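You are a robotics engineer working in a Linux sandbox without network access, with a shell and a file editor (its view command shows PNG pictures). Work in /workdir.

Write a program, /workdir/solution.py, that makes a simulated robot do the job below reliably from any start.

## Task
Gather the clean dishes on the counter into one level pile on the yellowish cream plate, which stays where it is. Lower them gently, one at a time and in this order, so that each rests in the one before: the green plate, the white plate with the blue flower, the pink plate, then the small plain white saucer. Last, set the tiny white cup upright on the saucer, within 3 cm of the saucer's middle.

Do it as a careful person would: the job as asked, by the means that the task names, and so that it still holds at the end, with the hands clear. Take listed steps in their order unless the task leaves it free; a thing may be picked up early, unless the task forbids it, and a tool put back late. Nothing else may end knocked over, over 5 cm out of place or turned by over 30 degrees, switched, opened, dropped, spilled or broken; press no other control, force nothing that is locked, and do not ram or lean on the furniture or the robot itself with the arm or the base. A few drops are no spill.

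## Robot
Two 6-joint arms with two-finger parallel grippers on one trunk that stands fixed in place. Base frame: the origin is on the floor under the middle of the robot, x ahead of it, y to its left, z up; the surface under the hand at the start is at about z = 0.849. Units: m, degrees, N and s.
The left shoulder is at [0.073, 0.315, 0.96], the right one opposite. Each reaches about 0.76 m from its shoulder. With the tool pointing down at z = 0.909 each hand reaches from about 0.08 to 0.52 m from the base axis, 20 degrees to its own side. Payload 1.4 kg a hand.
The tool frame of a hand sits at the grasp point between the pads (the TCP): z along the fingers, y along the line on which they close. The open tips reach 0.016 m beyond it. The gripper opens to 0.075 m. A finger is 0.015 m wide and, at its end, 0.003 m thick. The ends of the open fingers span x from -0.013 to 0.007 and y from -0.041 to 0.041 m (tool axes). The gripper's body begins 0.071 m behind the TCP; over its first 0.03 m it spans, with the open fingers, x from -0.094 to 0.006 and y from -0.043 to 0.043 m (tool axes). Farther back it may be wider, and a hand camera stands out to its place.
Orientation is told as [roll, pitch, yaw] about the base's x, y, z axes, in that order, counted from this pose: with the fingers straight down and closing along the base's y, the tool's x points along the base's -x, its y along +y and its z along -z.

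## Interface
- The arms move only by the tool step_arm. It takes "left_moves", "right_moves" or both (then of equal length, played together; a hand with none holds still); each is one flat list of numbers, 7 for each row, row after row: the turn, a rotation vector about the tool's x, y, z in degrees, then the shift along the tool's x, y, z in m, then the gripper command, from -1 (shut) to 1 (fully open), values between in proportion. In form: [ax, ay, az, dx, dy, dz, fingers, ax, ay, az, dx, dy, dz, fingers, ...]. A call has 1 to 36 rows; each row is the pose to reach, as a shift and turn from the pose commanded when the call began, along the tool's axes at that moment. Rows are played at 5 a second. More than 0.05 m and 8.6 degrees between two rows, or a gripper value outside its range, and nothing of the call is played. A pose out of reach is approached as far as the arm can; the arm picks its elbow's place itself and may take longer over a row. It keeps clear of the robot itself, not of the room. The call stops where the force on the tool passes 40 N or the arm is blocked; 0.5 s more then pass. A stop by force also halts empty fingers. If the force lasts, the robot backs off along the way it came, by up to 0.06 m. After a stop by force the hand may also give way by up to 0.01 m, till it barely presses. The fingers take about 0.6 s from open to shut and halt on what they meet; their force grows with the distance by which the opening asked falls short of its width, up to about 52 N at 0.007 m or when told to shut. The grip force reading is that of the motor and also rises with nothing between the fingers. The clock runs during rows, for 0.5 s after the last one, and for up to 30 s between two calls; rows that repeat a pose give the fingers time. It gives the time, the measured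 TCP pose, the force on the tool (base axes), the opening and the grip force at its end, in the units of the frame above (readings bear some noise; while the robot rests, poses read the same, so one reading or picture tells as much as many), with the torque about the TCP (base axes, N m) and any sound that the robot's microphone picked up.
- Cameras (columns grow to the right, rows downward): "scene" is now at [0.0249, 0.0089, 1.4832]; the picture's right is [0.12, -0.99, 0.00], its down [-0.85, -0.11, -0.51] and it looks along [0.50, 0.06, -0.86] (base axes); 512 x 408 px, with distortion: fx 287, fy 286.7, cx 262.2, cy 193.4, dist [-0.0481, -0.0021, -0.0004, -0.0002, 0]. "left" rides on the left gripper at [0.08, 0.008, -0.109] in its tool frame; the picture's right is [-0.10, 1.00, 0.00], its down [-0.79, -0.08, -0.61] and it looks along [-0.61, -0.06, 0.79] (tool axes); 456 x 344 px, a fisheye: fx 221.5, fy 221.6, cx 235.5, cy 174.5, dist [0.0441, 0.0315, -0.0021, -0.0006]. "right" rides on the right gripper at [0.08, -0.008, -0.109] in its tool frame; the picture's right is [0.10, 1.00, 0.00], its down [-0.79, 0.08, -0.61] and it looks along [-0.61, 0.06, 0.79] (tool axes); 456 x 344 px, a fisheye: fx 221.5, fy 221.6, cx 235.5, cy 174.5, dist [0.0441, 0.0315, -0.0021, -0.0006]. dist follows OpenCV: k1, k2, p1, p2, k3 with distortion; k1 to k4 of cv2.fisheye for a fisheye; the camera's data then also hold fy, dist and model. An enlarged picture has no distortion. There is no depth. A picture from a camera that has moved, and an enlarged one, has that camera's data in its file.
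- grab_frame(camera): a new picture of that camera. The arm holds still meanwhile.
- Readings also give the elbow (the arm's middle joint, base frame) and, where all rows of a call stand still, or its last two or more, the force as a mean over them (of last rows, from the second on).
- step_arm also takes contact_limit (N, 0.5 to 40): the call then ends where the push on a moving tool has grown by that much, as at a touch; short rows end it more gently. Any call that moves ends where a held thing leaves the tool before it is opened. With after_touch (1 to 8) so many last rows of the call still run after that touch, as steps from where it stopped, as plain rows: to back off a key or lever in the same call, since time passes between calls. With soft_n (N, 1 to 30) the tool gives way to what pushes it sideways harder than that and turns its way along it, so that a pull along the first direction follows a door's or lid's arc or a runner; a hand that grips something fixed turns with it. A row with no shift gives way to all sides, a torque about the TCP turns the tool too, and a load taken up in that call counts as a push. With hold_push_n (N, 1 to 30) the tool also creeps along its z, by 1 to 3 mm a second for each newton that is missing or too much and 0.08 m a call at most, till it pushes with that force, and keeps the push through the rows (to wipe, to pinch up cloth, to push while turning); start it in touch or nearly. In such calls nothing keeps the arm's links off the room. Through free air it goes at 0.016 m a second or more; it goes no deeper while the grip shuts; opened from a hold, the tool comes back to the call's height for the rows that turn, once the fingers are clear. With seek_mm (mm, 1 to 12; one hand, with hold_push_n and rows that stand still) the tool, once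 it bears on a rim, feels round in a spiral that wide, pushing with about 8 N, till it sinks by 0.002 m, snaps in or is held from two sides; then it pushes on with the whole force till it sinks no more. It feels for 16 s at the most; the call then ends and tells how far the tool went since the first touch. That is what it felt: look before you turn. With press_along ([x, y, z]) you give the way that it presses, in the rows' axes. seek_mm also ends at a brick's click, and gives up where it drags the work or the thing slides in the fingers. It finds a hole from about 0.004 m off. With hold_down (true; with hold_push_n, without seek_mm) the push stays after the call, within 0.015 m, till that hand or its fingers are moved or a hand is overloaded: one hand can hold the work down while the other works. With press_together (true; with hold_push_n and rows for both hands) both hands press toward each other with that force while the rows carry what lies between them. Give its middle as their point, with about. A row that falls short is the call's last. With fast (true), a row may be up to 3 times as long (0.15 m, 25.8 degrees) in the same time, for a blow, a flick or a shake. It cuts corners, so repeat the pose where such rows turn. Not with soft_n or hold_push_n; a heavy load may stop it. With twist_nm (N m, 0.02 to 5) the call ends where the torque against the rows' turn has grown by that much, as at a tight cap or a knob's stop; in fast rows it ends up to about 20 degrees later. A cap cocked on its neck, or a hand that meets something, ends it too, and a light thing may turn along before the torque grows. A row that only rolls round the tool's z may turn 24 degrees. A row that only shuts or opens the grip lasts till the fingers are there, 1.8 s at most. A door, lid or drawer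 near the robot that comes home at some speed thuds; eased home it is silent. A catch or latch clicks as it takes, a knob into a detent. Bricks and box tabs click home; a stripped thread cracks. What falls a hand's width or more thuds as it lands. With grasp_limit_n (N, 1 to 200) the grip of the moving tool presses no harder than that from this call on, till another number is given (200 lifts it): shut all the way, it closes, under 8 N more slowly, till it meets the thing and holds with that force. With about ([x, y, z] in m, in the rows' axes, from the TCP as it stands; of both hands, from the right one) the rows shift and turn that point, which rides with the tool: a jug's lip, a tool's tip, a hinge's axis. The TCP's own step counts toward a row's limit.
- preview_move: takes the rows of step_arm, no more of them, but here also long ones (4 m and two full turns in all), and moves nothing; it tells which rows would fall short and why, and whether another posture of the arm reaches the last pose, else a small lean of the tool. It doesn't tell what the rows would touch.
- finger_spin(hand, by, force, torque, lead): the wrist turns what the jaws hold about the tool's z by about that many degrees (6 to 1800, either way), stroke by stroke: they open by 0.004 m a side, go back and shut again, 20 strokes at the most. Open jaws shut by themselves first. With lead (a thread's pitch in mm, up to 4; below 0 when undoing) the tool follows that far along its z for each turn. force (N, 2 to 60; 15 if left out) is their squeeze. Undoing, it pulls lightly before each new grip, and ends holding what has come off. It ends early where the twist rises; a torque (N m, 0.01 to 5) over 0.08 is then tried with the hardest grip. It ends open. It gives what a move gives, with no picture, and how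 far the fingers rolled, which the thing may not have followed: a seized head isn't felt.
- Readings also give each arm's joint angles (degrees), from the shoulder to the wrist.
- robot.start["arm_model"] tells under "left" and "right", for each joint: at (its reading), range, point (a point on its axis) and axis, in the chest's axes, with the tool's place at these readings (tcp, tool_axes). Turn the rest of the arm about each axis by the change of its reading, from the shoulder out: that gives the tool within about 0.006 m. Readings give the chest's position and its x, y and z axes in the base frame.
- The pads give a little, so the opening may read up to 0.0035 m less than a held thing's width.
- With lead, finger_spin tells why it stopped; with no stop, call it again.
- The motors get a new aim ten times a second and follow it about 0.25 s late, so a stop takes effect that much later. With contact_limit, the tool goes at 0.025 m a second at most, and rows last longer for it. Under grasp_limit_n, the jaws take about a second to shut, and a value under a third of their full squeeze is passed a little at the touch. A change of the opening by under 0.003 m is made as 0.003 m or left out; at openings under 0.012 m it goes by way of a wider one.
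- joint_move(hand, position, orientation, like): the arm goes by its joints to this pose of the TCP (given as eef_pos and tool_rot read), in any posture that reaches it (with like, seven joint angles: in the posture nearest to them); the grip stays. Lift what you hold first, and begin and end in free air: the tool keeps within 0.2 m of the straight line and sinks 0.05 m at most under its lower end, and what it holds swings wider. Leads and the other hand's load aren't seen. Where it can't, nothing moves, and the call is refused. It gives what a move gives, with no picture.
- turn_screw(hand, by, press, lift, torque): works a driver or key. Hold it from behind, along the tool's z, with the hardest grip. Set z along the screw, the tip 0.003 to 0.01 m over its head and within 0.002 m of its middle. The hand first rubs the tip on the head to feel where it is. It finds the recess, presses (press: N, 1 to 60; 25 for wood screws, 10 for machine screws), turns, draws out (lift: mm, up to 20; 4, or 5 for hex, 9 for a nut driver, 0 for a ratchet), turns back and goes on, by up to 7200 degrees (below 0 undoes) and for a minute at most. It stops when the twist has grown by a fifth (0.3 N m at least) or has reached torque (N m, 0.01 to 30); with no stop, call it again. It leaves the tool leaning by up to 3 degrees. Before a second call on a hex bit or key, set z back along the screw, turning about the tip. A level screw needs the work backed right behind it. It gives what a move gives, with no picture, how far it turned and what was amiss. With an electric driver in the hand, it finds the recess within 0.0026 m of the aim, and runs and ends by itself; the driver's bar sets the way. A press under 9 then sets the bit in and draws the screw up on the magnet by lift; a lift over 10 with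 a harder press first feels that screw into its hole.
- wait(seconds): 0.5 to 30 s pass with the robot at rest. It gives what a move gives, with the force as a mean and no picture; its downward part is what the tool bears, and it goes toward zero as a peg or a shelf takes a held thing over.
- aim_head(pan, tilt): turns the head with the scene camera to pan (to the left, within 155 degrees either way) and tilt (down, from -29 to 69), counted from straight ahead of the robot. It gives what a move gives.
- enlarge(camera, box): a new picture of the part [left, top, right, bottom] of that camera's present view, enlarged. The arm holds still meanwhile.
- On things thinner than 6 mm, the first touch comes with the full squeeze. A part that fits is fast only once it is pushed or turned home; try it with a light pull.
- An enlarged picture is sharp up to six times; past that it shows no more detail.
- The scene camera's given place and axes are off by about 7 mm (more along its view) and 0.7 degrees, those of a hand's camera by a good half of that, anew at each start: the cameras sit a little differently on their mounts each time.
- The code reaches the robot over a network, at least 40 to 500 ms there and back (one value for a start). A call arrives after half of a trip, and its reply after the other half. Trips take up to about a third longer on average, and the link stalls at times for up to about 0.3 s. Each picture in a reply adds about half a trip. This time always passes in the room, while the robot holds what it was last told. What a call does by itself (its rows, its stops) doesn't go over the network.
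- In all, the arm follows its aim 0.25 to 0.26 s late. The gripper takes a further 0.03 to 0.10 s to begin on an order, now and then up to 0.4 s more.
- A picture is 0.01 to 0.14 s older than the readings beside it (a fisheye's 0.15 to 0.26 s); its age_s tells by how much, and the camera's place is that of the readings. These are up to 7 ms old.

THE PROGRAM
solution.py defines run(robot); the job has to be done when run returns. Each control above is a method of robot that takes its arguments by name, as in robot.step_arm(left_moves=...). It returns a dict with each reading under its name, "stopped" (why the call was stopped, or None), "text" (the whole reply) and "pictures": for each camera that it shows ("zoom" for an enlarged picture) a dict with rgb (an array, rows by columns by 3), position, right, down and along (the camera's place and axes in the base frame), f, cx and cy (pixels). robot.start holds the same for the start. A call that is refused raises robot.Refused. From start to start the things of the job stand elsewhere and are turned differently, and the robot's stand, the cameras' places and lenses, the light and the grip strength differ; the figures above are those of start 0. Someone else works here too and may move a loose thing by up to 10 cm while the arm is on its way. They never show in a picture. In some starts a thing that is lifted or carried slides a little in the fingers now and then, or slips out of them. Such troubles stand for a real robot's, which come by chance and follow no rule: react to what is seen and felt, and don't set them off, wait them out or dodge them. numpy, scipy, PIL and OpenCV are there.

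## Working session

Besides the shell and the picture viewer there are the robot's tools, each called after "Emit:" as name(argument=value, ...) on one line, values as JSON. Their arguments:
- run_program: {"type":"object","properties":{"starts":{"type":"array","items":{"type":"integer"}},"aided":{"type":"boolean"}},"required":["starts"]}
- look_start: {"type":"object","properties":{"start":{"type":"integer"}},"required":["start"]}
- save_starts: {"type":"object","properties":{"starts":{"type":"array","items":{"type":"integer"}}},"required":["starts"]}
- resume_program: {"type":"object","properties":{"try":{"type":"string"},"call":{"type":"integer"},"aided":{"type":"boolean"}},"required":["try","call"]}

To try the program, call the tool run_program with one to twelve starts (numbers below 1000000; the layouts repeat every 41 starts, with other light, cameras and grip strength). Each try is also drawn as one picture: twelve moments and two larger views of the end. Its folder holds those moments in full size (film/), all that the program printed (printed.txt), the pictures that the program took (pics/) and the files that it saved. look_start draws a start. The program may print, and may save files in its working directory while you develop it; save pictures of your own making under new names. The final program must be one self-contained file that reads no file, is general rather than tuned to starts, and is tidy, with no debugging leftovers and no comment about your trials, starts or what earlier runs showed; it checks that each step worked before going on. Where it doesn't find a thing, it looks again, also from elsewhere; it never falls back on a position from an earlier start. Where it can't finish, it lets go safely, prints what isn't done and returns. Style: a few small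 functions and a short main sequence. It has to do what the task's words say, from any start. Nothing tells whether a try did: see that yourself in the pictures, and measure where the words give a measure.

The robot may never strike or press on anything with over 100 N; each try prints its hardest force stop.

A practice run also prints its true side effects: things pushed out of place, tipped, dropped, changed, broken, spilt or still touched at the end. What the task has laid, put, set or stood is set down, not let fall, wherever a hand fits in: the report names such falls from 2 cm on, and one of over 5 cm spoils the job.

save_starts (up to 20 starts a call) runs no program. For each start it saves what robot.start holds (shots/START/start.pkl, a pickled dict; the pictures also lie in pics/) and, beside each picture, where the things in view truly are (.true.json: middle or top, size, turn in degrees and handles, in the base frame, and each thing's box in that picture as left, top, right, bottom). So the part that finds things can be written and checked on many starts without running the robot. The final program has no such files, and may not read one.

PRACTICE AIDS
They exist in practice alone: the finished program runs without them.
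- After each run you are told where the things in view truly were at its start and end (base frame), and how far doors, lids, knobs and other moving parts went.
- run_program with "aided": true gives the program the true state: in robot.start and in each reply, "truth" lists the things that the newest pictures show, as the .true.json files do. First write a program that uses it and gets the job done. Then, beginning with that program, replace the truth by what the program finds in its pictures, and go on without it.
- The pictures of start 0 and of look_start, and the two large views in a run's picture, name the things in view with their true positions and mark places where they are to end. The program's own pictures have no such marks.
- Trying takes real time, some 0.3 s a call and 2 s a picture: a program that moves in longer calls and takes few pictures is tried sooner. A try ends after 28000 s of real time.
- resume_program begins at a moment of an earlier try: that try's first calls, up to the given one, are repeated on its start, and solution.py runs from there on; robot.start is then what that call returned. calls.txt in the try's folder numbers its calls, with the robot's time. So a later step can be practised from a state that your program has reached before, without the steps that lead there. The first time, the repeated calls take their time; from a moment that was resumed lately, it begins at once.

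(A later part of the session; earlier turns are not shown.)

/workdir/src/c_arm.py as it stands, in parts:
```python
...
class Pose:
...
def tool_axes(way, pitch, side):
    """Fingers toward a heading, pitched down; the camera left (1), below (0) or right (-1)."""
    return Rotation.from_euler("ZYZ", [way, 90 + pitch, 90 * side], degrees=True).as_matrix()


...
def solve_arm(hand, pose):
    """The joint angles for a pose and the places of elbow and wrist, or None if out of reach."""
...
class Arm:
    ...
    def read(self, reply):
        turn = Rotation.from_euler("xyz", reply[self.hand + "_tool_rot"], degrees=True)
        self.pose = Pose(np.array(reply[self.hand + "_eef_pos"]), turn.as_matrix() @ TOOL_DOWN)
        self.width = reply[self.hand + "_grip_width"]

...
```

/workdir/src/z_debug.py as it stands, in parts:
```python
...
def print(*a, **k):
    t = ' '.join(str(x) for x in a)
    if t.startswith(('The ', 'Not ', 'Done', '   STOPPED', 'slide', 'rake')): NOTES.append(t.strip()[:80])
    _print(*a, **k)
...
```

Emit:
run_program(starts=[40,39,127,129,131,142,143,144,153,125,139,140])

```text
start 40: the program ran to its end; ended at 325 s after 279 calls; force stops 0; side effects: none; picture: runs/019_start40/film.png
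truly, at the start (base frame, m): melamine plate middle [0.4, 0.464, 0.861], turned 176.0 degrees; melamine plate middle [0.402, 0.175, 0.861], turned -155.0 degrees; melamine plate middle [0.407, -0.088, 0.861], turned 79.0 degrees; melamine plate middle [0.446, -0.339, 0.861], turned 8.0 degrees; lime saucer middle [0.667, 0.262, 0.861], turned -163.0 degrees; custard cup middle [0.61, 0.095, 0.861], turned -111.0 degrees; hot water pot switch middle [0.605, -0.542, 0.879], turned to -10.0 degrees (shut -10.0, open 10.0)
truly, at the end (base frame, m): melamine plate middle [0.401, 0.177, 0.866], turned 132.0 degrees; melamine plate middle [0.402, 0.175, 0.861], turned -155.0 degrees; melamine plate middle [0.401, 0.174, 0.871], turned 133.0 degrees; melamine plate middle [0.402, 0.175, 0.876], turned 18.0 degrees; lime saucer middle [0.403, 0.174, 0.881], turned 159.0 degrees; custard cup middle [0.404, 0.176, 0.884], turned -107.0 degrees; water jug middle [0.461, -0.764, 0.934], turned 140.0 degrees; hot water pot switch middle [0.605, -0.542, 0.879], turned to -10.0 degrees (shut -10.0, open 10.0); hot water pot middle [0.68, -0.56, 0.974], turned -90.0 degrees; hot water pot lid middle [0.709, -0.56, 1.115], turned to -0.0 degrees (shut 0.0, open 80.0)
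truly, parts that move: hot water pot switch turns from -10 (shut) to 10 (open) degrees: -10 at the start, -10 to -10 on the way, -10 at the end; hot water pot lid turns from 0 (shut) to 80 (open) degrees: -0 at the start, -0 to -0 on the way, -0 at the end
                                                                                                                                                                                                                                                                                                                                                                                                                                                                                                                                                                                                                                                                                                                                                                                                                                                                                                                                                                                                                                                                                                                                                                                                                                                                                                                                                                                                                                                                                                                                                                                                                                                                                                                                                                                                                                                                                                                                                                                                                                                                                                                                                                                                                              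                                                                                                                                                                                                                                                         
SUMMARY The cup: a dish is not where it was || Done: the dishes are piled and the cup stands on the saucer.

start 39: the program ran to its end; ended at 333 s after 258 calls; force stops 0; side effects: none; picture: runs/019_start39/film.png
truly, at the start (base frame, m): melamine plate middle [0.483, 0.515, 0.861], turned 39.0 degrees; melamine plate middle [0.457, 0.157, 0.861], turned 10.0 degrees; melamine plate middle [0.491, -0.075, 0.861], turned -180.0 degrees; melamine plate middle [0.534, -0.332, 0.861], turned -9.0 degrees; lime saucer middle [0.742, 0.319, 0.861], turned -137.0 degrees; custard cup middle [0.71, -0.065, 0.861], turned -72.0 degrees; hot water pot switch middle [0.655, -0.542, 0.879], turned to -10.0 degrees (shut -10.0, open 10.0); hot water pot middle [0.73, -0.56, 0.974], turned -90.0 degrees
truly, at the end (base frame, m): melamine plate middle [0.457, 0.159, 0.866], turned -15.0 degrees; melamine plate middle [0.457, 0.157, 0.861], turned 10.0 degrees; melamine plate middle [0.453, 0.16, 0.872], turned -174.0 degrees; melamine plate middle [0.453, 0.161, 0.877], turned 1.0 degrees; lime saucer middle [0.454, 0.16, 0.882], turned -157.0 degrees; custard cup middle [0.454, 0.157, 0.885], turned -50.0 degrees; water jug middle [0.511, -0.764, 0.934], turned 140.0 degrees; hot water pot switch middle [0.655, -0.542, 0.879], turned to -10.0 degrees (shut -10.0, open 10.0)
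truly, parts that move: hot water pot switch turns from -10 (shut) to 10 (open) degrees: -10 at the start, -10 to -10 on the way, -10 at the end; hot water pot lid turns from 0 (shut) to 80 (open) degrees: -0 at the start, -0 to -0 on the way, -0 at the end
                                                                                                                                                                                                                                                                                                                                                                                                                                                                                                                                                                                                                                                                                                                                                                                                                                                                                                                                                                                                                                                                                                                                                                                                                                                                                                                                                                                                                                                                                                                                                                                                                                                                                                                                                                                                                                                                                                                                                                                                                                                                                                                                                                                                                              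                                                                                                                                                                                                                                                                                                
SUMMARY Done: the dishes are piled and the cup stands on the saucer.

start 127: the program ran to its end; ended at 250 s after 284 calls; force stops 0; side effects: none; picture: runs/019_start127/film.png
truly, at the start (base frame, m): melamine plate middle [0.422, 0.431, 0.861], turned 100.0 degrees; melamine plate middle [0.422, 0.146, 0.861], turned 41.0 degrees; melamine plate middle [0.428, -0.113, 0.861], turned -87.0 degrees; melamine plate middle [0.46, -0.33, 0.861], turned 0.0 degrees; lime saucer middle [0.689, 0.339, 0.861], turned -75.0 degrees; custard cup middle [0.766, 0.091, 0.861], turned 87.0 degrees; hot water pot switch middle [0.605, -0.542, 0.879], turned to -10.0 degrees (shut -10.0, open 10.0)
truly, at the end (base frame, m): melamine plate middle [0.421, 0.147, 0.866], turned 61.0 degrees; melamine plate middle [0.423, 0.145, 0.861], turned 41.0 degrees; melamine plate middle [0.426, 0.148, 0.872], turned -31.0 degrees; melamine plate middle [0.424, 0.146, 0.877], turned 9.0 degrees; lime saucer middle [0.425, 0.147, 0.882], turned -98.0 degrees; custard cup middle [0.425, 0.145, 0.886], turned 97.0 degrees; water jug middle [0.461, -0.764, 0.934], turned 140.0 degrees; hot water pot switch middle [0.605, -0.542, 0.879], turned to -10.0 degrees (shut -10.0, open 10.0)
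truly, parts that move: hot water pot switch turns from -10 (shut) to 10 (open) degrees: -10 at the start, -10 to -10 on the way, -10 at the end
                                                                                                                                                                                                                                                                                                                                                                                                                                                                                                                                                                                                                                                                                                                                                                                                                                                                                                                                                                                                                                                                                                                                                                                                                                                                                                                                                                                                                                                                                                                                                                                                                                                                                                                                                                                                                                                                                                                                                                                                                                                                                                                                                                                                                                                                                                                                               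                                                                                                                                     
SUMMARY The saucer: a dish is not where it was || Done: the dishes are piled and the cup stands on the saucer.

start 129: the program ran to its end; ended at 229 s after 261 calls; force stops 0; side effects: none; picture: runs/019_start129/film.png
truly, at the start (base frame, m): melamine plate middle [0.458, 0.414, 0.861], turned 135.0 degrees; melamine plate middle [0.491, 0.144, 0.861], turned 96.0 degrees; melamine plate middle [0.545, -0.129, 0.861], turned 149.0 degrees; melamine plate middle [0.467, -0.448, 0.861], turned 85.0 degrees; lime saucer middle [0.757, 0.292, 0.861], turned 165.0 degrees; custard cup middle [0.732, -0.115, 0.861], turned 73.0 degrees; hot water pot switch middle [0.655, -0.592, 0.879], turned to -10.0 degrees (shut -10.0, open 10.0)
truly, at the end (base frame, m): melamine plate middle [0.489, 0.145, 0.866], turned 116.0 degrees; melamine plate middle [0.491, 0.144, 0.861], turned 96.0 degrees; melamine plate middle [0.49, 0.143, 0.872], turned 168.0 degrees; melamine plate middle [0.491, 0.142, 0.877], turned 130.0 degrees; lime saucer middle [0.494, 0.142, 0.882], turned 141.0 degrees; custard cup middle [0.494, 0.142, 0.885], turned 109.0 degrees; water jug middle [0.511, -0.814, 0.934], turned 140.0 degrees; hot water pot switch middle [0.655, -0.592, 0.879], turned to -10.0 degrees (shut -10.0, open 10.0)
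truly, parts that move: hot water pot switch turns from -10 (shut) to 10 (open) degrees: -10 at the start, -10 to -10 on the way, -10 at the end
                                                                                                                                                                                                                                                                                                                                                                                                                                                                                                                                                                                                                                                                                                                                                                                                                                                                                                                                                                                                                                                                                                                                                                                                                                                                                                                                                                                                                                                                                                                                                                                                                                                                                                                                                                                                                                                                                                                                                                                                                                                                                                                                                                                                                                                                                                                                               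                                                                                                                                                                               
SUMMARY Done: the dishes are piled and the cup stands on the saucer.

start 131: the program ran to its end; ended at 332 s after 277 calls; force stops 0; side effects: none; picture: runs/019_start131/film.png
truly, at the start (base frame, m): melamine plate middle [0.524, 0.39, 0.861], turned 110.0 degrees; melamine plate middle [0.448, 0.137, 0.861], turned -94.0 degrees; melamine plate middle [0.51, -0.1, 0.861], turned 0.0 degrees; melamine plate middle [0.561, -0.317, 0.861], turned -178.0 degrees; lime saucer middle [0.758, 0.168, 0.861], turned -23.0 degrees; custard cup middle [0.8, -0.06, 0.861], turned 2.0 degrees; hot water pot switch middle [0.655, -0.542, 0.879], turned to -10.0 degrees (shut -10.0, open 10.0); hot water pot middle [0.73, -0.56, 0.974], turned -90.0 degrees
truly, at the end (base frame, m): melamine plate middle [0.444, 0.137, 0.866], turned 72.0 degrees; melamine plate middle [0.448, 0.137, 0.861], turned -94.0 degrees; melamine plate middle [0.449, 0.139, 0.872], turned 9.0 degrees; melamine plate middle [0.449, 0.143, 0.877], turned -141.0 degrees; lime saucer middle [0.451, 0.141, 0.882], turned -32.0 degrees; custard cup middle [0.455, 0.144, 0.886], turned -7.0 degrees; water jug middle [0.511, -0.764, 0.934], turned 140.0 degrees; hot water pot switch middle [0.655, -0.542, 0.879], turned to -10.0 degrees (shut -10.0, open 10.0)
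truly, parts that move: hot water pot switch turns from -10 (shut) to 10 (open) degrees: -10 at the start, -10 to -10 on the way, -10 at the end; hot water pot lid turns from 0 (shut) to 80 (open) degrees: -0 at the start, -0 to -0 on the way, -0 at the end; hot water pump plate slides from 0 (shut) to 22 (open) mm: -0 at the start, -0 to -0 on the way, -0 at the end
                                                                                                                                                                                                                                                                                                                                                                                                                                                                                                                                                                                                                                                                                                                                                                                                                                                                                                                                                                                                                                                                                                                                                                                                                                                                                                                                                                                                                                                                                                                                                                                                                                                                                                                                                                                                                                                                                                                                                                                                                                                                                                              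                                                                                                                                                                                                                                                                                                                                                                                    
SUMMARY rake   [call 193, t 218] || Done: the dishes are piled and the cup stands on the saucer.

start 142: the program ran to its end; ended at 283 s after 258 calls; force stops 0; side effects: none; picture: runs/019_start142/film.png
truly, at the start (base frame, m): melamine plate middle [0.431, 0.412, 0.861], turned 111.0 degrees; melamine plate middle [0.414, 0.166, 0.861], turned -5.0 degrees; melamine plate middle [0.421, -0.093, 0.861], turned 0.0 degrees; melamine plate middle [0.512, -0.338, 0.861], turned 173.0 degrees; lime saucer middle [0.697, 0.331, 0.861], turned 89.0 degrees; custard cup middle [0.797, 0.095, 0.861], turned 80.0 degrees; hot water pot switch middle [0.605, -0.542, 0.879], turned to -10.0 degrees (shut -10.0, open 10.0); hot water pot middle [0.68, -0.56, 0.974], turned -90.0 degrees
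truly, at the end (base frame, m): melamine plate middle [0.411, 0.167, 0.866], turned 76.0 degrees; melamine plate middle [0.414, 0.166, 0.861], turned -5.0 degrees; melamine plate middle [0.412, 0.169, 0.871], turned -7.0 degrees; melamine plate middle [0.413, 0.171, 0.876], turned -154.0 degrees; lime saucer middle [0.415, 0.172, 0.881], turned 30.0 degrees; custard cup middle [0.416, 0.169, 0.885], turned 89.0 degrees; water jug middle [0.461, -0.764, 0.934], turned 140.0 degrees; hot water pot switch middle [0.605, -0.542, 0.879], turned to -10.0 degrees (shut -10.0, open 10.0)
truly, parts that move: hot water pot switch turns from -10 (shut) to 10 (open) degrees: -10 at the start, -10 to -10 on the way, -10 at the end; hot water pot lid turns from 0 (shut) to 80 (open) degrees: -0 at the start, -0 to -0 on the way, -0 at the end; hot water pump plate slides from 0 (shut) to 22 (open) mm: -0 at the start, -0 to -0 on the way, -0 at the end; narrow cupboard door turns from 0 (shut) to 105 (open) degrees: 0 at the start, 0 to 0 on the way, 0 at the end
                                                                                                                                                                                                                                                                                                                                                                                                                                                                                                                                                                                                                                                                                                                                                                                                                                                                                                                                                                                                                                                                                                                                                                                                                                                                                                                                                                               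                                                                                                                                                                                                                                                                                                                                                                                                                                                                                                                                                                                                                                                                                                                                                                                                                                                                                                                                                                                                                                                                                                                                               
SUMMARY Done: the dishes are piled and the cup stands on the saucer.

start 143: the program ran to its end; ended at 218 s after 261 calls; force stops 0; side effects: none; picture: runs/019_start143/film.png
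truly, at the start (base frame, m): melamine plate middle [0.457, 0.526, 0.861], turned 108.0 degrees; melamine plate middle [0.482, 0.22, 0.861], turned 174.0 degrees; melamine plate middle [0.516, -0.017, 0.861], turned 7.0 degrees; melamine plate middle [0.46, -0.283, 0.861], turned 19.0 degrees; lime saucer middle [0.711, 0.423, 0.861], turned -96.0 degrees; custard cup middle [0.757, 0.203, 0.861], turned -178.0 degrees; hot water pot switch middle [0.655, -0.492, 0.879], turned to -10.0 degrees (shut -10.0, open 10.0)
truly, at the end (base frame, m): melamine plate middle [0.48, 0.223, 0.866], turned 52.0 degrees; melamine plate middle [0.481, 0.221, 0.861], turned 174.0 degrees; melamine plate middle [0.482, 0.222, 0.871], turned -13.0 degrees; melamine plate middle [0.483, 0.223, 0.876], turned 30.0 degrees; lime saucer middle [0.485, 0.222, 0.881], turned -114.0 degrees; custard cup middle [0.48, 0.217, 0.885], turned -172.0 degrees; water jug middle [0.511, -0.714, 0.934], turned 140.0 degrees; hot water pot switch middle [0.655, -0.492, 0.879], turned to -10.0 degrees (shut -10.0, open 10.0); mango piece middle [0.494, -0.884, 0.865], turned -90.0 degrees
truly, parts that move: hot water pot switch turns from -10 (shut) to 10 (open) degrees: -10 at the start, -10 to -10 on the way, -10 at the end; pot cupboard left door turns from 0 (shut) to 105 (open) degrees: 0 at the start, 0 to 0 on the way, 0 at the end
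                                                                                                                                                                                                                                                                                                                                                                                                                                                                                                                                                                                                                                                                                                                                                                                                                                                                                                                                                                                                                                                                                                                                                                                                                                                                                                                                                                                                                                                                                                                                                                                                                                                                                                                                                                                                                                                                                                                                                                                                                                                                                                                                                                                                                                                                                                                                                                                                                                                                                                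                              
SUMMARY Done: the dishes are piled and the cup stands on the saucer.

start 144: the program ran to its end; ended at 307 s after 257 calls; force stops 0; side effects: none; picture: runs/019_start144/film.png
truly, at the start (base frame, m): melamine plate middle [0.469, 0.447, 0.861], turned 173.0 degrees; melamine plate middle [0.472, 0.194, 0.861], turned -110.0 degrees; melamine plate middle [0.529, -0.053, 0.861], turned -90.0 degrees; melamine plate middle [0.464, -0.28, 0.861], turned 1.0 degrees; lime saucer middle [0.745, 0.298, 0.861], turned -130.0 degrees; custard cup middle [0.673, 0.099, 0.861], turned -27.0 degrees; hot water pot switch middle [0.655, -0.492, 0.879], turned to -10.0 degrees (shut -10.0, open 10.0)
truly, at the end (base frame, m): melamine plate middle [0.472, 0.196, 0.866], turned 141.0 degrees; melamine plate middle [0.472, 0.194, 0.861], turned -110.0 degrees; melamine plate middle [0.475, 0.196, 0.871], turned -70.0 degrees; melamine plate middle [0.472, 0.193, 0.876], turned 5.0 degrees; lime saucer middle [0.474, 0.192, 0.881], turned -133.0 degrees; custard cup middle [0.472, 0.197, 0.885], turned -29.0 degrees; water jug middle [0.511, -0.714, 0.934], turned 140.0 degrees; hot water pot switch middle [0.655, -0.492, 0.879], turned to -10.0 degrees (shut -10.0, open 10.0); mango piece middle [0.494, -0.884, 0.865], turned -90.0 degrees
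truly, parts that move: hot water pot switch turns from -10 (shut) to 10 (open) degrees: -10 at the start, -10 to -10 on the way, -10 at the end; narrow cupboard door turns from 0 (shut) to 105 (open) degrees: 0 at the start, 0 to 0 on the way, 0 at the end; pot cupboard left door turns from 0 (shut) to 105 (open) degrees: 0 at the start, 0 to 0 on the way, 0 at the end
                                                                                                                                                                                                                                                                                                                                                                                                                                                                                                                                                                                                                                                                                                                                                                                                                                                                                                                                                                                                                                                                                                                                                                                                                                                                                                                                                                                                                                                                                                                                                                                                                                                                                                                                                                                                                                                                                                                                                                                                                                                                                                           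                                                                                                                                                                                                                                                                                                                                                                                                                   
SUMMARY Done: the dishes are piled and the cup stands on the saucer.

start 153: the program ran to its end; ended at 386 s after 330 calls; force stops 0; side effects: none; picture: runs/019_start153/film.png
truly, at the start (base frame, m): melamine plate middle [0.543, 0.371, 0.861], turned 87.0 degrees; melamine plate middle [0.515, 0.143, 0.861], turned -172.0 degrees; melamine plate middle [0.512, -0.109, 0.861], turned 2.0 degrees; melamine plate middle [0.521, -0.344, 0.861], turned 91.0 degrees; lime saucer middle [0.838, 0.251, 0.861], turned 158.0 degrees; custard cup middle [0.674, -0.003, 0.861], turned -158.0 degrees; hot water pot switch middle [0.705, -0.542, 0.879], turned to -10.0 degrees (shut -10.0, open 10.0)
truly, at the end (base frame, m): melamine plate middle [0.514, 0.143, 0.866], turned 75.0 degrees; melamine plate middle [0.515, 0.143, 0.861], turned -172.0 degrees; melamine plate middle [0.512, 0.142, 0.871], turned 26.0 degrees; melamine plate middle [0.514, 0.142, 0.877], turned 112.0 degrees; lime saucer middle [0.514, 0.142, 0.882], turned 142.0 degrees; custard cup middle [0.516, 0.144, 0.885], turned -162.0 degrees; water jug middle [0.561, -0.764, 0.934], turned 140.0 degrees
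truly, parts that move: hot water pot switch turns from -10 (shut) to 10 (open) degrees: -10 at the start, -10 to -10 on the way, -10 at the end; narrow cupboard door turns from 0 (shut) to 105 (open) degrees: 0 at the start, 0 to 0 on the way, 0 at the end; pot cupboard left door turns from 0 (shut) to 105 (open) degrees: 0 at the start, 0 to 0 on the way, 0 at the end; hot water pot lid turns from 0 (shut) to 80 (open) degrees: -0 at the start, -0 to -0 on the way, -0 at the end
                                                                                                                                                                                                                                                                                                                                                                                                                                                                                                                                                                                                                                                                                                                                                                                                                                                                                                                                                                                                                                                                                                                                                                                                                                                                                                                                                                                                                                                                                                                                                                                                                                                                                                                                                                                                                                                                                                                                                                                          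                                                                                                                                                                                    
SUMMARY STOPPED stopped in row 7 (left hand): the arm was blocked; the commanded pose is || The pink plate: stopped in row 7 (left hand): the arm was blocked; the commanded || STOPPED stopped in row 6 (left hand): the arm was blocked; the commanded pose is || The pink plate: stopped in row 6 (left hand): the arm was blocked; the commanded || Done: the dishes are piled and the cup stands on the saucer.

start 125: the program ran to its end; ended at 306 s after 277 calls; force stops 0; side effects: none; picture: runs/019_start125/film.png
truly, at the start (base frame, m): melamine plate middle [0.458, 0.503, 0.861], turned 29.0 degrees; melamine plate middle [0.489, 0.208, 0.861], turned -5.0 degrees; melamine plate middle [0.484, -0.05, 0.861], turned 18.0 degrees; melamine plate middle [0.529, -0.296, 0.861], turned 177.0 degrees; lime saucer middle [0.694, 0.43, 0.861], turned -1.0 degrees; custard cup middle [0.792, 0.035, 0.861], turned -67.0 degrees; hot water pot switch middle [0.655, -0.492, 0.879], turned to -10.0 degrees (shut -10.0, open 10.0); hot water pot middle [0.73, -0.51, 0.974], turned -90.0 degrees; water jug middle [0.511, -0.714, 0.934], turned 140.0 degrees
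truly, at the end (base frame, m): melamine plate middle [0.489, 0.208, 0.866], turned 2.0 degrees; melamine plate middle [0.489, 0.208, 0.861], turned -5.0 degrees; melamine plate middle [0.488, 0.206, 0.871], turned 27.0 degrees; melamine plate middle [0.485, 0.205, 0.877], turned -179.0 degrees; lime saucer middle [0.488, 0.207, 0.882], turned -26.0 degrees; custard cup middle [0.488, 0.211, 0.885], turned -92.0 degrees; water jug middle [0.511, -0.714, 0.934], turned 140.0 degrees; hot water pot switch middle [0.655, -0.492, 0.879], turned to -10.0 degrees (shut -10.0, open 10.0); mango piece middle [0.494, -0.884, 0.865], turned -90.0 degrees
truly, parts that move: hot water pot switch turns from -10 (shut) to 10 (open) degrees: -10 at the start, -10 to -10 on the way, -10 at the end; hot water pot lid turns from 0 (shut) to 80 (open) degrees: -0 at the start, -0 to -0 on the way, -0 at the end; hot water pump plate slides from 0 (shut) to 22 (open) mm: -0 at the start, -0 to -0 on the way, -0 at the end; narrow cupboard door turns from 0 (shut) to 105 (open) degrees: 0 at the start, 0 to 0 on the way, 0 at the end
                                                                                                                                                                                                                                                                                                                                                                                                                                                                                                                                                                                                                                                                                                                                                                                                                                                                                                                                                                                                                                                                                                                                                                                                                                                                                                             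                                                                                                                                                                                                                                                                                                                                                                                                                                                                                                                                                                                                                                                                                                                                                                                                                                                                                                                                                                                                                                                                                                                                                                                     
SUMMARY rake   [call 194, t 203] || Done: the dishes are piled and the cup stands on the saucer.

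start 139: the program ran to its end; ended at 275 s after 269 calls; force stops 0; side effects: none; picture: runs/019_start139/film.png
truly, at the start (base frame, m): melamine plate middle [0.52, 0.458, 0.861], turned -177.0 degrees; melamine plate middle [0.486, 0.183, 0.861], turned -176.0 degrees; melamine plate middle [0.458, -0.097, 0.861], turned -70.0 degrees; melamine plate middle [0.44, -0.339, 0.861], turned 91.0 degrees; lime saucer middle [0.769, 0.244, 0.861], turned 155.0 degrees; custard cup middle [0.795, 0.054, 0.861], turned 41.0 degrees; hot water pot switch middle [0.655, -0.492, 0.879], turned to -10.0 degrees (shut -10.0, open 10.0)
truly, at the end (base frame, m): melamine plate middle [0.484, 0.183, 0.866], turned 154.0 degrees; melamine plate middle [0.486, 0.184, 0.861], turned -176.0 degrees; melamine plate middle [0.483, 0.183, 0.871], turned -69.0 degrees; melamine plate middle [0.482, 0.182, 0.876], turned 109.0 degrees; lime saucer middle [0.486, 0.182, 0.881], turned 161.0 degrees; custard cup middle [0.489, 0.181, 0.884], turned 60.0 degrees; water jug middle [0.511, -0.714, 0.934], turned 140.0 degrees; hot water pot switch middle [0.655, -0.492, 0.879], turned to -10.0 degrees (shut -10.0, open 10.0); mango piece middle [0.494, -0.884, 0.865], turned -90.0 degrees
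truly, parts that move: hot water pot switch turns from -10 (shut) to 10 (open) degrees: -10 at the start, -10 to -10 on the way, -10 at the end; pot cupboard left door turns from 0 (shut) to 105 (open) degrees: 0 at the start, 0 to 0 on the way, 0 at the end
                                                                                                                                                                                                                                                                                                                                                                                                                                                                                                                                                                                                                                                                                                                                                                                                                                                                                                                                                                                                                                                                                                                                                                                                                                                                                                                                                                                                                                                                                                                                                                                                                                                                                                                                                                                                                                                                                                                                                                                                                                                                                                                                                                                                                            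                                                                                                                                                                                                                                                                      
SUMMARY rake   [call 189, t 183] || Done: the dishes are piled and the cup stands on the saucer.

start 140: the program ran to its end; ended at 261 s after 281 calls; force stops 0; side effects: none; picture: runs/019_start140/film.png
truly, at the start (base frame, m): melamine plate middle [0.617, 0.413, 0.861], turned -17.0 degrees; melamine plate middle [0.458, 0.094, 0.861], turned -95.0 degrees; melamine plate middle [0.527, -0.139, 0.861], turned -93.0 degrees; melamine plate middle [0.45, -0.434, 0.861], turned 10.0 degrees; lime saucer middle [0.736, 0.162, 0.861], turned -75.0 degrees; custard cup middle [0.793, -0.047, 0.861], turned -156.0 degrees; hot water pot switch middle [0.655, -0.592, 0.879], turned to -10.0 degrees (shut -10.0, open 10.0)
truly, at the end (base frame, m): melamine plate middle [0.457, 0.092, 0.866], turned -62.0 degrees; melamine plate middle [0.458, 0.094, 0.861], turned -95.0 degrees; melamine plate middle [0.456, 0.095, 0.871], turned -73.0 degrees; melamine plate middle [0.459, 0.094, 0.877], turned 46.0 degrees; lime saucer middle [0.462, 0.093, 0.881], turned -80.0 degrees; custard cup middle [0.464, 0.094, 0.885], turned -146.0 degrees; water jug middle [0.511, -0.814, 0.934], turned 140.0 degrees; hot water pot switch middle [0.655, -0.592, 0.879], turned to -10.0 degrees (shut -10.0, open 10.0)
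truly, parts that move: hot water pot switch turns from -10 (shut) to 10 (open) degrees: -10 at the start, -10 to -10 on the way, -10 at the end
                                                                                                                                                                                                                                                                                                                                                                                                                                                                                                                                                                                                                                                                                                                                                                                                                                                                                                                                                                                                                                                                                                                                                                                                                                                                                                                                                                                                                                                                                                                                                                                                                                                                                                                                                                                                                                                                                                                                                                                                                                                                                                                                                                                                                                                                                                                                               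                                                                                                                                                   
SUMMARY rake   [call 198, t 171] || Done: the dishes are piled and the cup stands on the saucer.
```

```bash
cd /workdir; grep -v "^ *$" runs/019_start153/printed.txt | grep -n "" | sed -n '98,190p' | cut -c1-260
```

```text
98:    SHIFT [ -8.3 485.3   0. ]
99:plan pink plate  [call 126, t 119]
100:    ('left', Pinch(way=-55, pitch=27, side=1), Pinch(way=-25, pitch=23, side=1))
101:pick pink plate  [call 127, t 119]
102:      left at [ 424.2 -200.2  942.1] err [-0.2 -0.7  3.3] pitch 27.4 w 0.0302 F [-0.  2.  1.]
103:   #44 find r97 H at [ 509.4 -361.1  914.5] n [-4.5  4.6] d [ -8.2 -28.6  43.1] seen 0.83 x17  T: 
104:      left at [ 427.1 -240.2  915.2] err [-0.2  4.1 -5.6] pitch 21.6 w 0.0302 F [-0.  4.  2.]
105:   #45 find r97 H at [ 505.  -361.7  914.1] n [-3.5  4.2] d [-4.4 -0.6 -0.4] seen 0.79 x1  T: 
106:      left at [ 429.1 -254.4  920.7] err [ 0.4 -1.   2. ] pitch 20.0 w 0.0302 F [-3.  5.  1.]
107:   #46 find r97 H at [ 504.9 -358.1  913.7] n [-4.4  3.6] d [-0.3  4.  -0.3] seen 0.78 x1  T: 
108:      left at [ 434.4 -260.8  916.6] err [-0.6 -0.5  0.5] pitch 20.0 w 0.0302 F [-4.  8.  2.]
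109:      left at [ 439.6 -268.7  916.4] err [-0.5 -1.2  1.8] pitch 21.0 w 0.0302 F [-2.  5.  1.]
110:      left at [ 447.7 -278.1  912.7] err [-0.   0.2  0.4] pitch 20.6 w 0.0302 F [-4.  7.  1.]
111:      left at [ 454.9 -288.8  910.4] err [ 0.  -0.3  0.2] pitch 20.4 w 0.0302 F [-3.  7.  1.]
112:      fingers 0.000 -> 0.0032 at [ 454.7 -288.4  905.3] [call 141]
113:carry   [call 141, t 145]
114:   STOPPED stopped in row 7 (left hand): the arm was blocked; the commanded pose is now the measured one [call 143]
115:back_off   [call 143, t 151]
116:carry   [call 143, t 151]
117:      left at [ 451.4 -284.   967.1] err [-0.1  0.4 -9.3] pitch 25.3 w 0.0032 F [ 0. -3. -3.]
118:      left at [ 454.4 -287.8  971. ] err [-0.3  0.6  5.7] pitch 20.8 w 0.0032 F [ 4. -8. -1.]
119:      left at [ 455.  -289.9  905.8] err [ 0.6 -2.1  0.5] pitch 20.0 w 0.0032 F [ 1. -2.  0.]
120:      fingers 0.021 -> 0.0212 at [ 456.  -290.3  908.5] [call 151]
121:The pink plate: stopped in row 7 (left hand): the arm was blocked; the commanded pose is now the measured one
122:   #47 find r72 S at [833.4 261.4 875.2] n [0.3 0.1] d [-0. -0.  0.] seen 1.00 x1 dt 0.021  T: 
123:   #48 find r24 S at [669.4   7.9 875.1] n [ 0.6 -0. ] d [-0. -0.  0.] seen 0.91 x1 dt 0.015  T: 
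124:shortfall pink plate white plate  [call 159, t 173]
125:   #49 find r97 S at [ 520.3 -338.9  870.8] n [-0.4 -0.2] d [ 2.7 -6.3 -0.6] seen 0.86 x1 dt 0.002  T: 
126:   #50 find r97 S at [509.3 152.8 881.7] n [1.1 0.5] d [ 0.  0. -0.] seen 0.93 x1 dt 0.010  T: 
127:    SHIFT [-11.  491.7   0. ]
128:plan pink plate  [call 163, t 173]
129:    ('left', Pinch(way=-50, pitch=27, side=-1), Pinch(way=-50, pitch=23, side=-1))
130:pick pink plate  [call 164, t 173]
131:      left at [ 417.4 -216.7  942.5] err [ 1.6 -2.2  4.8] pitch 26.6 w 0.0302 F [-0.  1.  2.]
132:   #51 find r97 H at [ 514.5 -368.2  910.4] n [-5.3  4.9] d [ -5.7 -29.3  39.6] seen 0.75 x10  T: 
133:      left at [ 421.3 -255.5  907.8] err [-1.3  3.4 -7. ] pitch 20.9 w 0.0302 F [-4.  4.  1.]
134:   #52 find r97 H at [ 505.1 -363.9  911.1] n [-3.8  3.8] d [-9.4  4.3  0.7] seen 0.79 x1  T: 
135:      left at [ 428.2 -266.6  916.7] err [1.8 0.  3.5] pitch 19.1 w 0.0302 F [-2.  5.  2.]
136:   #53 find r97 H at [ 507.2 -364.5  910.4] n [-5.1  4.3] d [-4.8  3.9  0. ] seen 0.80 x1  T: 
137:      left at [ 431.8 -273.   912.8] err [-0.2 -0.1  1.7] pitch 19.5 w 0.0302 F [-3.  5.  2.]
138:      left at [ 437.9 -281.3  911.3] err [ 0.1 -1.6  1.6] pitch 19.6 w 0.0302 F [-2.  2.  1.]
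139:      left at [ 445.4 -290.1  907.1] err [-0.9 -0.3 -0.6] pitch 19.6 w 0.0302 F [-4.  6.  1.]
140:      left at [ 453.7 -300.   906.1] err [-0.7 -0.7  0.3] pitch 20.0 w 0.0302 F [-5.  6.  1.]
141:      fingers 0.000 -> 0.0041 at [ 451.6 -297.3  898.1] [call 178]
142:carry   [call 178, t 197]
143:   STOPPED stopped in row 6 (left hand): the arm was blocked; the commanded pose is now the measured one [call 180]
144:back_off   [call 180, t 202]
145:carry   [call 180, t 202]
146:      left at [ 448.9 -291.1  969.7] err [ 0.1  0.5 -5.6] pitch 25.8 w 0.0035 F [ 2. -3. -3.]
147:      left at [ 451.2 -296.9  957. ] err [-0.4  0.4 -1.1] pitch 22.1 w 0.0035 F [-0.  1.  0.]
148:      left at [ 452.5 -300.1  897.4] err [ 1.3 -3.2 -0.7] pitch 20.8 w 0.0035 F [ 4. -6. -1.]
149:      fingers 0.021 -> 0.0215 at [ 453.5 -301.4  901.9] [call 188]
150:The pink plate: stopped in row 6 (left hand): the arm was blocked; the commanded pose is now the measured one
151:   #54 find r72 S at [833.5 261.5 875.1] n [0.3 0.1] d [ 0.1  0.1 -0.1] seen 1.00 x1 dt 0.021  T: 
152:   #55 find r24 S at [669.4   7.9 875.1] n [ 0.6 -0. ] d [ 0.  0. -0.] seen 0.90 x1 dt 0.015  T: 
153:shortfall pink plate white plate  [call 196, t 224]
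154:   #56 find r97 S at [ 521.9 -343.7  871.4] n [ 0.1 -0.2] d [ 1.7 -4.9  0.6] seen 0.74 x1 dt 0.004  T: 
155:   #57 find r97 S at [509.2 152.8 881.8] n [1.1 0.5] d [-0. -0.  0.] seen 0.93 x1 dt 0.008  T: 
156:    SHIFT [-12.7 496.5   0. ]
157:plan pink plate  [call 200, t 224]
158:    ('right', Pinch(way=10, pitch=27, side=1), Pinch(way=40, pitch=23, side=1))
159:pick pink plate  [call 201, t 224]
160:      right at [ 363.4 -373.3  940.6] err [ 1.4 -1.4  2. ] pitch 27.1 w 0.0304 F [-0.  1.  3.]
161:   #58 find r97 H at [ 526.1 -362.9  868.7] n [0.1 0.8] d [  4.1 -19.2  -2.7] seen 0.81 x1  T: 
162:      right at [ 383.4 -383.8  889.8] err [-3.7  3.3 -1.8] pitch 27.5 w 0.0304 F [-3.  1.  2.]
163:   #59 find r97 H at [ 527.6 -358.7  869.6] n [0.2 1. ] d [1.5 4.2 0.9] seen 0.80 x1  T: 
164:      right at [ 396.8 -381.   889.4] err [-0.8  0.2 -0.3] pitch 27.2 w 0.0304 F [-2.  1.  2.]
165:   #60 find r97 H at [ 529.8 -357.6  869.8] n [-0.2  1.1] d [2.7 1.  0.1] seen 0.79 x1  T: 
166:      right at [ 407.4 -378.2  888.1] err [-0.5  0.1  0.6] pitch 27.3 w 0.0304 F [-3. -0.  2.]
167:      right at [ 416.6 -377.1  884.1] err [ 0.2 -0.3 -0.9] pitch 27.3 w 0.0304 F [-3.  1.  2.]
168:      right at [ 429.4 -374.7  881.3] err [ 0.3 -0.1  0.1] pitch 27.1 w 0.0304 F [-2.  0.  2.]
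169:      right at [ 442.2 -374.   880.1] err [ 1.2 -1.4  2.4] pitch 26.9 w 0.0304 F [-4.  1.  1.]
170:      fingers 0.000 -> 0.0038 at [ 442.  -374.   877.6] [call 216]
171:carry   [call 216, t 247]
172:      right at [ 441.3 -375.1  939.7] err [-0.7 -1.1 -2.5] pitch 28.1 w 0.0038 F [ 1.  1. -5.]
173:      right at [437.7  92.3 941.5] err [ 0.2 -0.3 -0.7] pitch 29.3 w 0.0038 F [-4. -3. -1.]
174:   #61 peep r97 S at [509.2 152.8 881.8] n [1.1 0.5] d [0. 0. 0.] seen 0.98   T: 
175:lower_dish pink plate  [call 221, t 258]
176:   #62 find r97 S at [504.4 156.1 928.1] n [5.2 1.5] d [-4.9  3.3 -8.7] seen 0.83 x1 dt 0.020  T: 
177:      right at [443.4  90.1 934.6] err [0.7 0.8 1.5] pitch 30.1 w 0.0038 F [-1. -1. -1.]
178:   #63 find r97 S at [509.  155.6 919.7] n [4.7 3.7] d [-1.  2.  0.] seen 0.84 x1 dt 0.020  T: 
179:      right at [443.8  87.8 918.4] err [0.2 0.5 0.7] pitch 30.4 w 0.0038 F [-2. -1.  1.]
180:   #64 find r97 S at [509.  152.5 903.7] n [4.8 3.9] d [-0.5 -0.6  0.7] seen 0.81 x1 dt 0.020  T: 
181:      right at [444.7  88.3 910. ] err [ 0.7  0.2 -0.2] pitch 30.3 w 0.0038 F [0. 0. 1.]
182:      fingers 0.040 -> 0.0403 at [433.5  80.4 940.1] [call 230]
183:   #65 find r72 S at [833.6 261.5 875.1] n [0.3 0.1] d [ 0.1  0.  -0. ] seen 1.00 x1 dt 0.019  T: 
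184:   #66 find r24 S at [669.5   7.9 875. ] n [ 0.5 -0. ] d [ 0.1 -0.  -0.1] seen 0.90 x1 dt 0.014  T: 
185:shortfall pink plate white plate  [call 237, t 276]
186:   #67 find r97 S at [510.4 152.9 887.6] n [ 0.  -0.1] d [1.2 0.1 0.8] seen 0.85 x1 dt 0.006  T: 
187:    SHIFT [ 0.2 -0.3  0. ]
188:stack   [call 239, t 276]
189:   #68 find r24 S at [669.7   7.9 874.8] n [ 0.5 -0.1] d [ 0.2  0.  -0.2] seen 0.88 x1 dt 0.015  T: 
190:shortfall saucer pink plate  [call 241, t 276]
```

View /workdir/runs/019_start153/film.png

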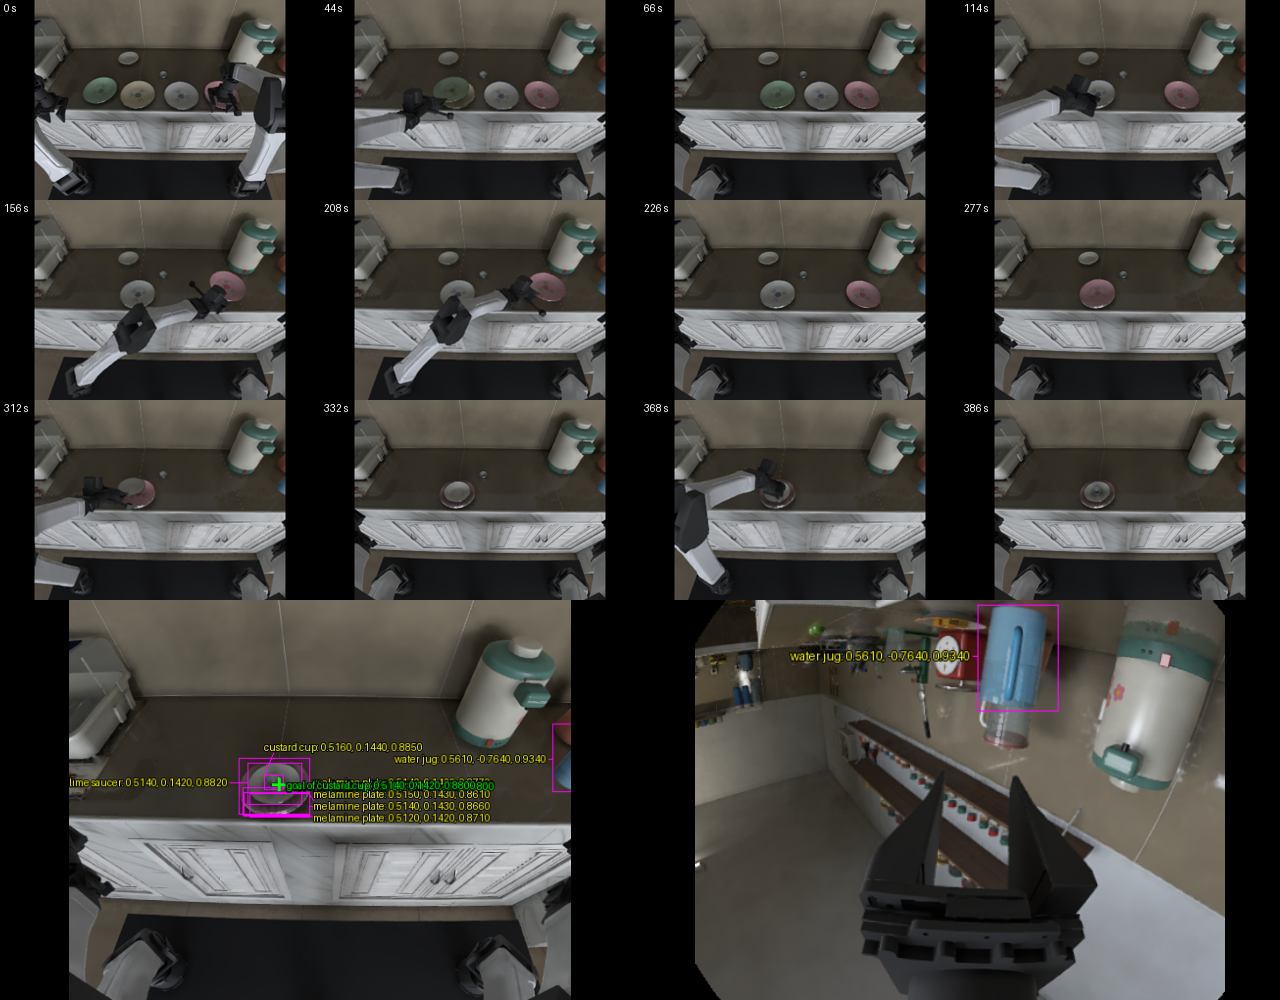

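```bash
cd /workdir && sed -n '138,146p;176,182p' runs/019_start153/calls.txt | cut -c1-330; cat t_plan.py; cat > t_blk.py <<'EOF'
exec(open('src/a_head.py').read()+open('src/b_vision.py').read()+open('src/c_arm.py').read()+open('src/d_plan.py').read())
for z in (0.905,0.94,0.976,0.99):
    for pitch in (20,25):
        print(z,pitch,solve_arm('left',Pose(np.array([.4547,-.2884,z]),tool_axes(-55,pitch,1)))[0].round(0))
EOF
python3 t_blk.py; grep -l "blocked" runs/*/printed.txt
```

```text
138 140.5 s step_arm
139 142.1 s step_arm
140 143.7 s step_arm
141 145.4 s step_arm
142 148.2 s step_arm
143 150.8 s step_arm
144 152.4 s step_arm
145 154.0 s step_arm
146 155.2 s step_arm
176 193.4 s step_arm
177 194.9 s step_arm
178 196.7 s step_arm
179 199.7 s step_arm
180 202.1 s step_arm
181 203.7 s step_arm
182 205.2 s step_arm
import glob
exec(''.join(open(f).read() for f in sorted(glob.glob('src/[a-e]_*.py'))))
import json,time,sys
for s in eval(sys.argv[1]):
    try: T=json.load(open(f'shots/{s}/pics/000_scene.true.json'))['things'][:6]
    except: continue
    sh=[PLATE]*4+[SAUCER,CUP]
    D=[Dish('',sh[i],Rim(np.r_[T[i]['centre'][:2],COUNTER+sh[i].height],UP,sh[i].radius),0) for i in (1,0,2,3,4,5)]
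    out=[];t0=time.time()
    for k in range(1,6):
        pile=Rim(D[0].rim.centre+.005*(k-1)*UP,UP,D[k-1].shape.radius)
        try:
            h,a,b=plan(SIDES,D[k],pile,[d.rim for d in D[k+1:]],np.array([.025,0,1.48]))[:3]
            g=a.around(D[k].rim,D[k].shape); goal=seat(D[k].shape,pile,b.way); g2=b.holding(goal,D[k].shape)
            out.append('%s%+d %4d/%d>%4d e%.1f,%.1f h%.2f'%(h[0],a.side,a.way,a.pitch,b.way,ease(h,[g],[d.rim for d in D[k+1:]]+[pile]),ease(h,[g2],[]),hidden(h,g2,goal,np.array([.025,0,1.48]))))
        except Trouble as e: out.append('XXXX')
    print('%2d'%s,' | '.join(out),'%.0fs'%(time.time()-t0))
0.905 20 [ 61.  62.  64. -16.  96. -88.]
0.905 25 [ 61.  62.  59.  -6.  95. -87.]
0.94 20 [ 61.  59.  63. -11.  96. -88.]
0.94 25 [ 61.  59.  56.  -1.  95. -87.]
0.976 20 [ 61.  56.  59.  -5.  96. -88.]
0.976 25 [ 61.  58.  52.   6.  95. -87.]
0.99 20 [ 61.  55.  57.  -2.  96. -88.]
0.99 25 [ 61.  57.  49.   9.  95. -87.]
runs/010_start8/printed.txt
runs/011_start21/printed.txt
runs/019_start153/printed.txt
```

```bash
cd /workdir && grep -n -B8 -A3 "STOPPED.*blocked" runs/010_start8/printed.txt runs/011_start21/printed.txt | cut -c1-230 | head -50; cat src/x_fric.py; ls runs/019_start153/ runs/019_start153/film
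```

```text
runs/010_start8/printed.txt-176-      fingers 0.000 -> 0.0182 at [412.6  63.1 855.4] [call 251]
runs/010_start8/printed.txt-177-   #100 peek after fingers T: mel 452 140 877 t1 | mel 452 137 872 t1 | mel 449 138 866 t0 | mel 450 138 861 t0
runs/010_start8/printed.txt-178-carry   [call 252, t 206]
runs/010_start8/printed.txt-179-      right at [403.7  52.6 874.4] err [ -8.9 -10.5 -24.3] pitch 38.0 w 0.0181
runs/010_start8/printed.txt-180-      right at [ 611.8 -534.1  873.4] err [-25.8 -15.7 -25.3] pitch 34.7 w 0.0200
runs/010_start8/printed.txt-181-   #101 peep r97 S at [ 729.  -534.5  883.4] n [-1.6  0.7] d [0. 0. 0.] seen 0.66   T: 
runs/010_start8/printed.txt-182-back_off   [call 258, t 220]
runs/010_start8/printed.txt-183-carry   [call 258, t 220]
runs/010_start8/printed.txt:184:   STOPPED stopped in row 6 (right hand): the arm was blocked (hand on something outside); the commanded pose is now the measured one [call 259]
runs/010_start8/printed.txt-185-   TEXT ['stops so far: 1', 'stopped in row 6 (right hand): the arm was blocked (hand on something outside); the commanded pose is now the measured one']
runs/010_start8/printed.txt-186-   TEXT ['stops so far: 1']
runs/010_start8/printed.txt-187-   TEXT ['stops so far: 1']
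--
runs/010_start8/printed.txt-310-   #193 find r97 S NONE near [303. 663. 871.] best 0.32 x9 dt 0.254  T: 
runs/010_start8/printed.txt-311-   #194 find r97 S NONE near [792. 156. 871.] best 0.45 x9 dt 0.270  T: lim 758 168 861 t0
runs/010_start8/printed.txt-312-   #195 find r97 S NONE near [ 570. -759.  871.] best 0.19 x9 dt 0.276  T: wat 511 -764 934 t0
runs/010_start8/printed.txt-313-   #196 find r97 S NONE near [759. 198. 871.] best 0.42 x9 dt 0.272  T: lim 758 168 861 t0
runs/010_start8/printed.txt-314-The pink plate: it is not to be seen
runs/010_start8/printed.txt-315-Not piled: pink plate, saucer, cup (the pink plate does not rest in the white plate).
runs/010_start8/printed.txt-316-
runs/010_start8/printed.txt-317-                                                                                                                                                                                                      
runs/010_start8/printed.txt:318:SUMMARY slide pink plate  [call 178, t 142] || The pink plate: the white plate is not to be seen || STOPPED stopped in row 6 (right hand): the arm was blocked (hand on something outside); the comman
--
runs/011_start21/printed.txt-213-shortfall cup saucer  [call 286, t 223]
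runs/011_start21/printed.txt-214-   #114 find r24 S at [672.8 105.6 866.7] n [-20.2 -19.9] d [ 2.   3.  -7.5] seen 0.52 x121 dt 0.014  T: cus 677 97 867 t62
runs/011_start21/printed.txt-215-   #115 find r72 S at [474.3 193.7 892.9] n [-0.2  0.7] d [ 0.1  0.1 -0.2] seen 0.95 x1 dt 0.008  T: lim 475 190 881 t1 | mel 473 191 876 t1 | mel 476 193 871 t1 | mel 472 194 866 t0 | mel 472 194 
runs/011_start21/printed.txt-216-    SHIFT [-198.5   88.1    0. ]
runs/011_start21/printed.txt-217-plan cup  [call 292, t 232]
runs/011_start21/printed.txt-218-    ('left', Pinch(way=-45, pitch=55, side=-1), Pinch(way=-10, pitch=57, side=-1))
runs/011_start21/printed.txt-219-pick cup  [call 293, t 232]
runs/011_start21/printed.txt-220-   #116 find r24 H at [679.7  97.3 869.1] n [-41.2  -3.2] d [ 6.8 -8.3  2.3] seen 0.55 x81  T: cus 677 97 867 t62
runs/011_start21/printed.txt:221:   STOPPED stopped in row 6 (left hand): the arm was blocked (hand on something outside); the commanded pose is now the measured one [call 301]
runs/011_start21/printed.txt-222-   TEXT ['the left wrist leant on something, up to 4 N']
runs/011_start21/printed.txt-223-back_off   [call 301, t 248]
runs/011_start21/printed.txt-224-   #117 peek before fingers T: cus 677 97 867 t62
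--
runs/011_start21/printed.txt-256-shortfall cup saucer  [call 347, t 294]
runs/011_start21/printed.txt-257-   #130 find r24 S at [667.4 103.4 873.7] n [-25.1 -29.3] d [-0. -0.  0.] seen 1.00 x1 dt 0.013  T: cus 677 97 867 t62
runs/011_start21/printed.txt-258-   #131 find r72 S at [472.1 183.2 891.2] n [ 1.6 -2.7] d [ 0.5  0.4 -0.7] seen 0.95 x1 dt 0.010  T: lim 473 180 880 t3 | mel 468 199 876 t3 | mel 471 197 871 t2 | mel 471 195 866 t1 | mel 472 193 
runs/011_start21/printed.txt-259-    SHIFT [-195.3   79.8    0. ]
runs/011_start21/printed.txt-260-plan cup  [call 351, t 294]
runs/011_start21/printed.txt-261-    ('left', Pinch(way=-40, pitch=55, side=-1), Pinch(way=-10, pitch=57, side=-1))
runs/011_start21/printed.txt-262-pick cup  [call 352, t 294]
runs/011_start21/printed.txt-263-   #132 find r24 H at [679.2  99.8 871. ] n [-43.7 -20.1] d [11.7 -3.6 -2.7] seen 0.57 x81  T: cus 677 97 867 t62
runs/011_start21/printed.txt:264:   STOPPED stopped in row 9 (left hand): the arm was blocked (hand on something outside); the commanded pose is now the measured one [call 359]
runs/011_start21/printed.txt-265-back_off   [call 359, t 307]
runs/011_start21/printed.txt-266-   #133 peek before fingers T: cus 677 97 867 t62
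runs/011_start21/printed.txt-267-      fingers 0.018 -> 0.0180 at [648.5 108.  969.7] [call 361]
--
runs/011_start21/printed.txt-291-back_off   [call 393, t 340]

import pickle
def forward(hand, angles):
    m = -SIDES[hand]
    pan, lift, elbow, wrist, bend, roll = angles
    R0 = Rotation.from_euler("Z", m * pan, degrees=True).as_matrix()
    def link(a, L): a = np.radians(a); return L * np.array([np.sin(a), 0, np.cos(a)])
    lean = lift + elbow + wrist
    p = np.array([0.02, 0, 0]) + link(lift, UPPER_ARM) + link(lift + elbow - FOREARM_KINK, FOREARM) + link(lean, WRIST)
    axes = R0 @ Rotation.from_euler("YXZ", [lean, m * (bend - 90), m * roll], degrees=True).as_matrix()
    return Pose(shoulder(hand) + R0 @ p + axes @ WRIST_TO_TCP, axes)

def run(robot):
    out = []
    arms = {h: Arm(robot, h) for h in SIDES}
    for a in arms.values(): a.park()
    for hand, dist, pitch in (('left', 0.70, 33), ('left', 0.42, 30), ('right', 0.70, 33)):
        a = arms[hand]; way = -10 * SIDES[hand]
        goal = Pose(shoulder(hand) + dist * heading(way) + 0.04 * UP, tool_axes(way, pitch, 1))
        a.draw_in(way, 1); a.jump(goal)
        q0 = solve_arm(hand, goal)[0]
        print(np.round(forward(hand, q0).tcp - goal.tcp, 5))
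        r = robot.wait(seconds=0.5)
        cmd = goal
        rec = [(q0, np.delete(r[hand + '_joint angles'], 2), solve_arm(hand, a.pose)[0], r[hand + '_wrist_force'])]
        for d in [-.5, -1, -1.5, -2, -2.5, -3, -2.5, -2, -1.5, -1, -.5, 0, .5, 1, .5, 0, -.5, -1, -1.5, -2, -3, 1, -3, 1, 1, 1, -1, -1]:
            p = forward(hand, q0 + d)
            rows = []
            for s in (0.34, 0.67, 1, 1):
                x = cmd.toward(p, s)
                rows += [*Rotation.from_matrix(cmd.axes.T @ x.axes).as_rotvec(degrees=True), *cmd.axes.T @ (x.tcp - cmd.tcp), 0]
            r = robot.step_arm(**{hand + '_moves': [float(v) for v in rows]}); a.read(r); cmd = p
            rec.append((q0 + d, np.delete(r[hand + '_joint angles'], 2), solve_arm(hand, a.pose)[0], r[hand + '_wrist_force']))
        out.append((hand, dist, rec))
        a.park()
    pickle.dump(out, open('fric.pkl', 'wb'))
runs/019_start153/:
calls.txt
film
film.png
log.pkl
pics
printed.txt
solution.py

runs/019_start153/film:
00_0s.png
01_44s.png
02_66s.png
03_114s.png
04_156s.png
05_208s.png
06_226s.png
07_277s.png
08_312s.png
09_332s.png
10_368s.png
11_386s.png
```

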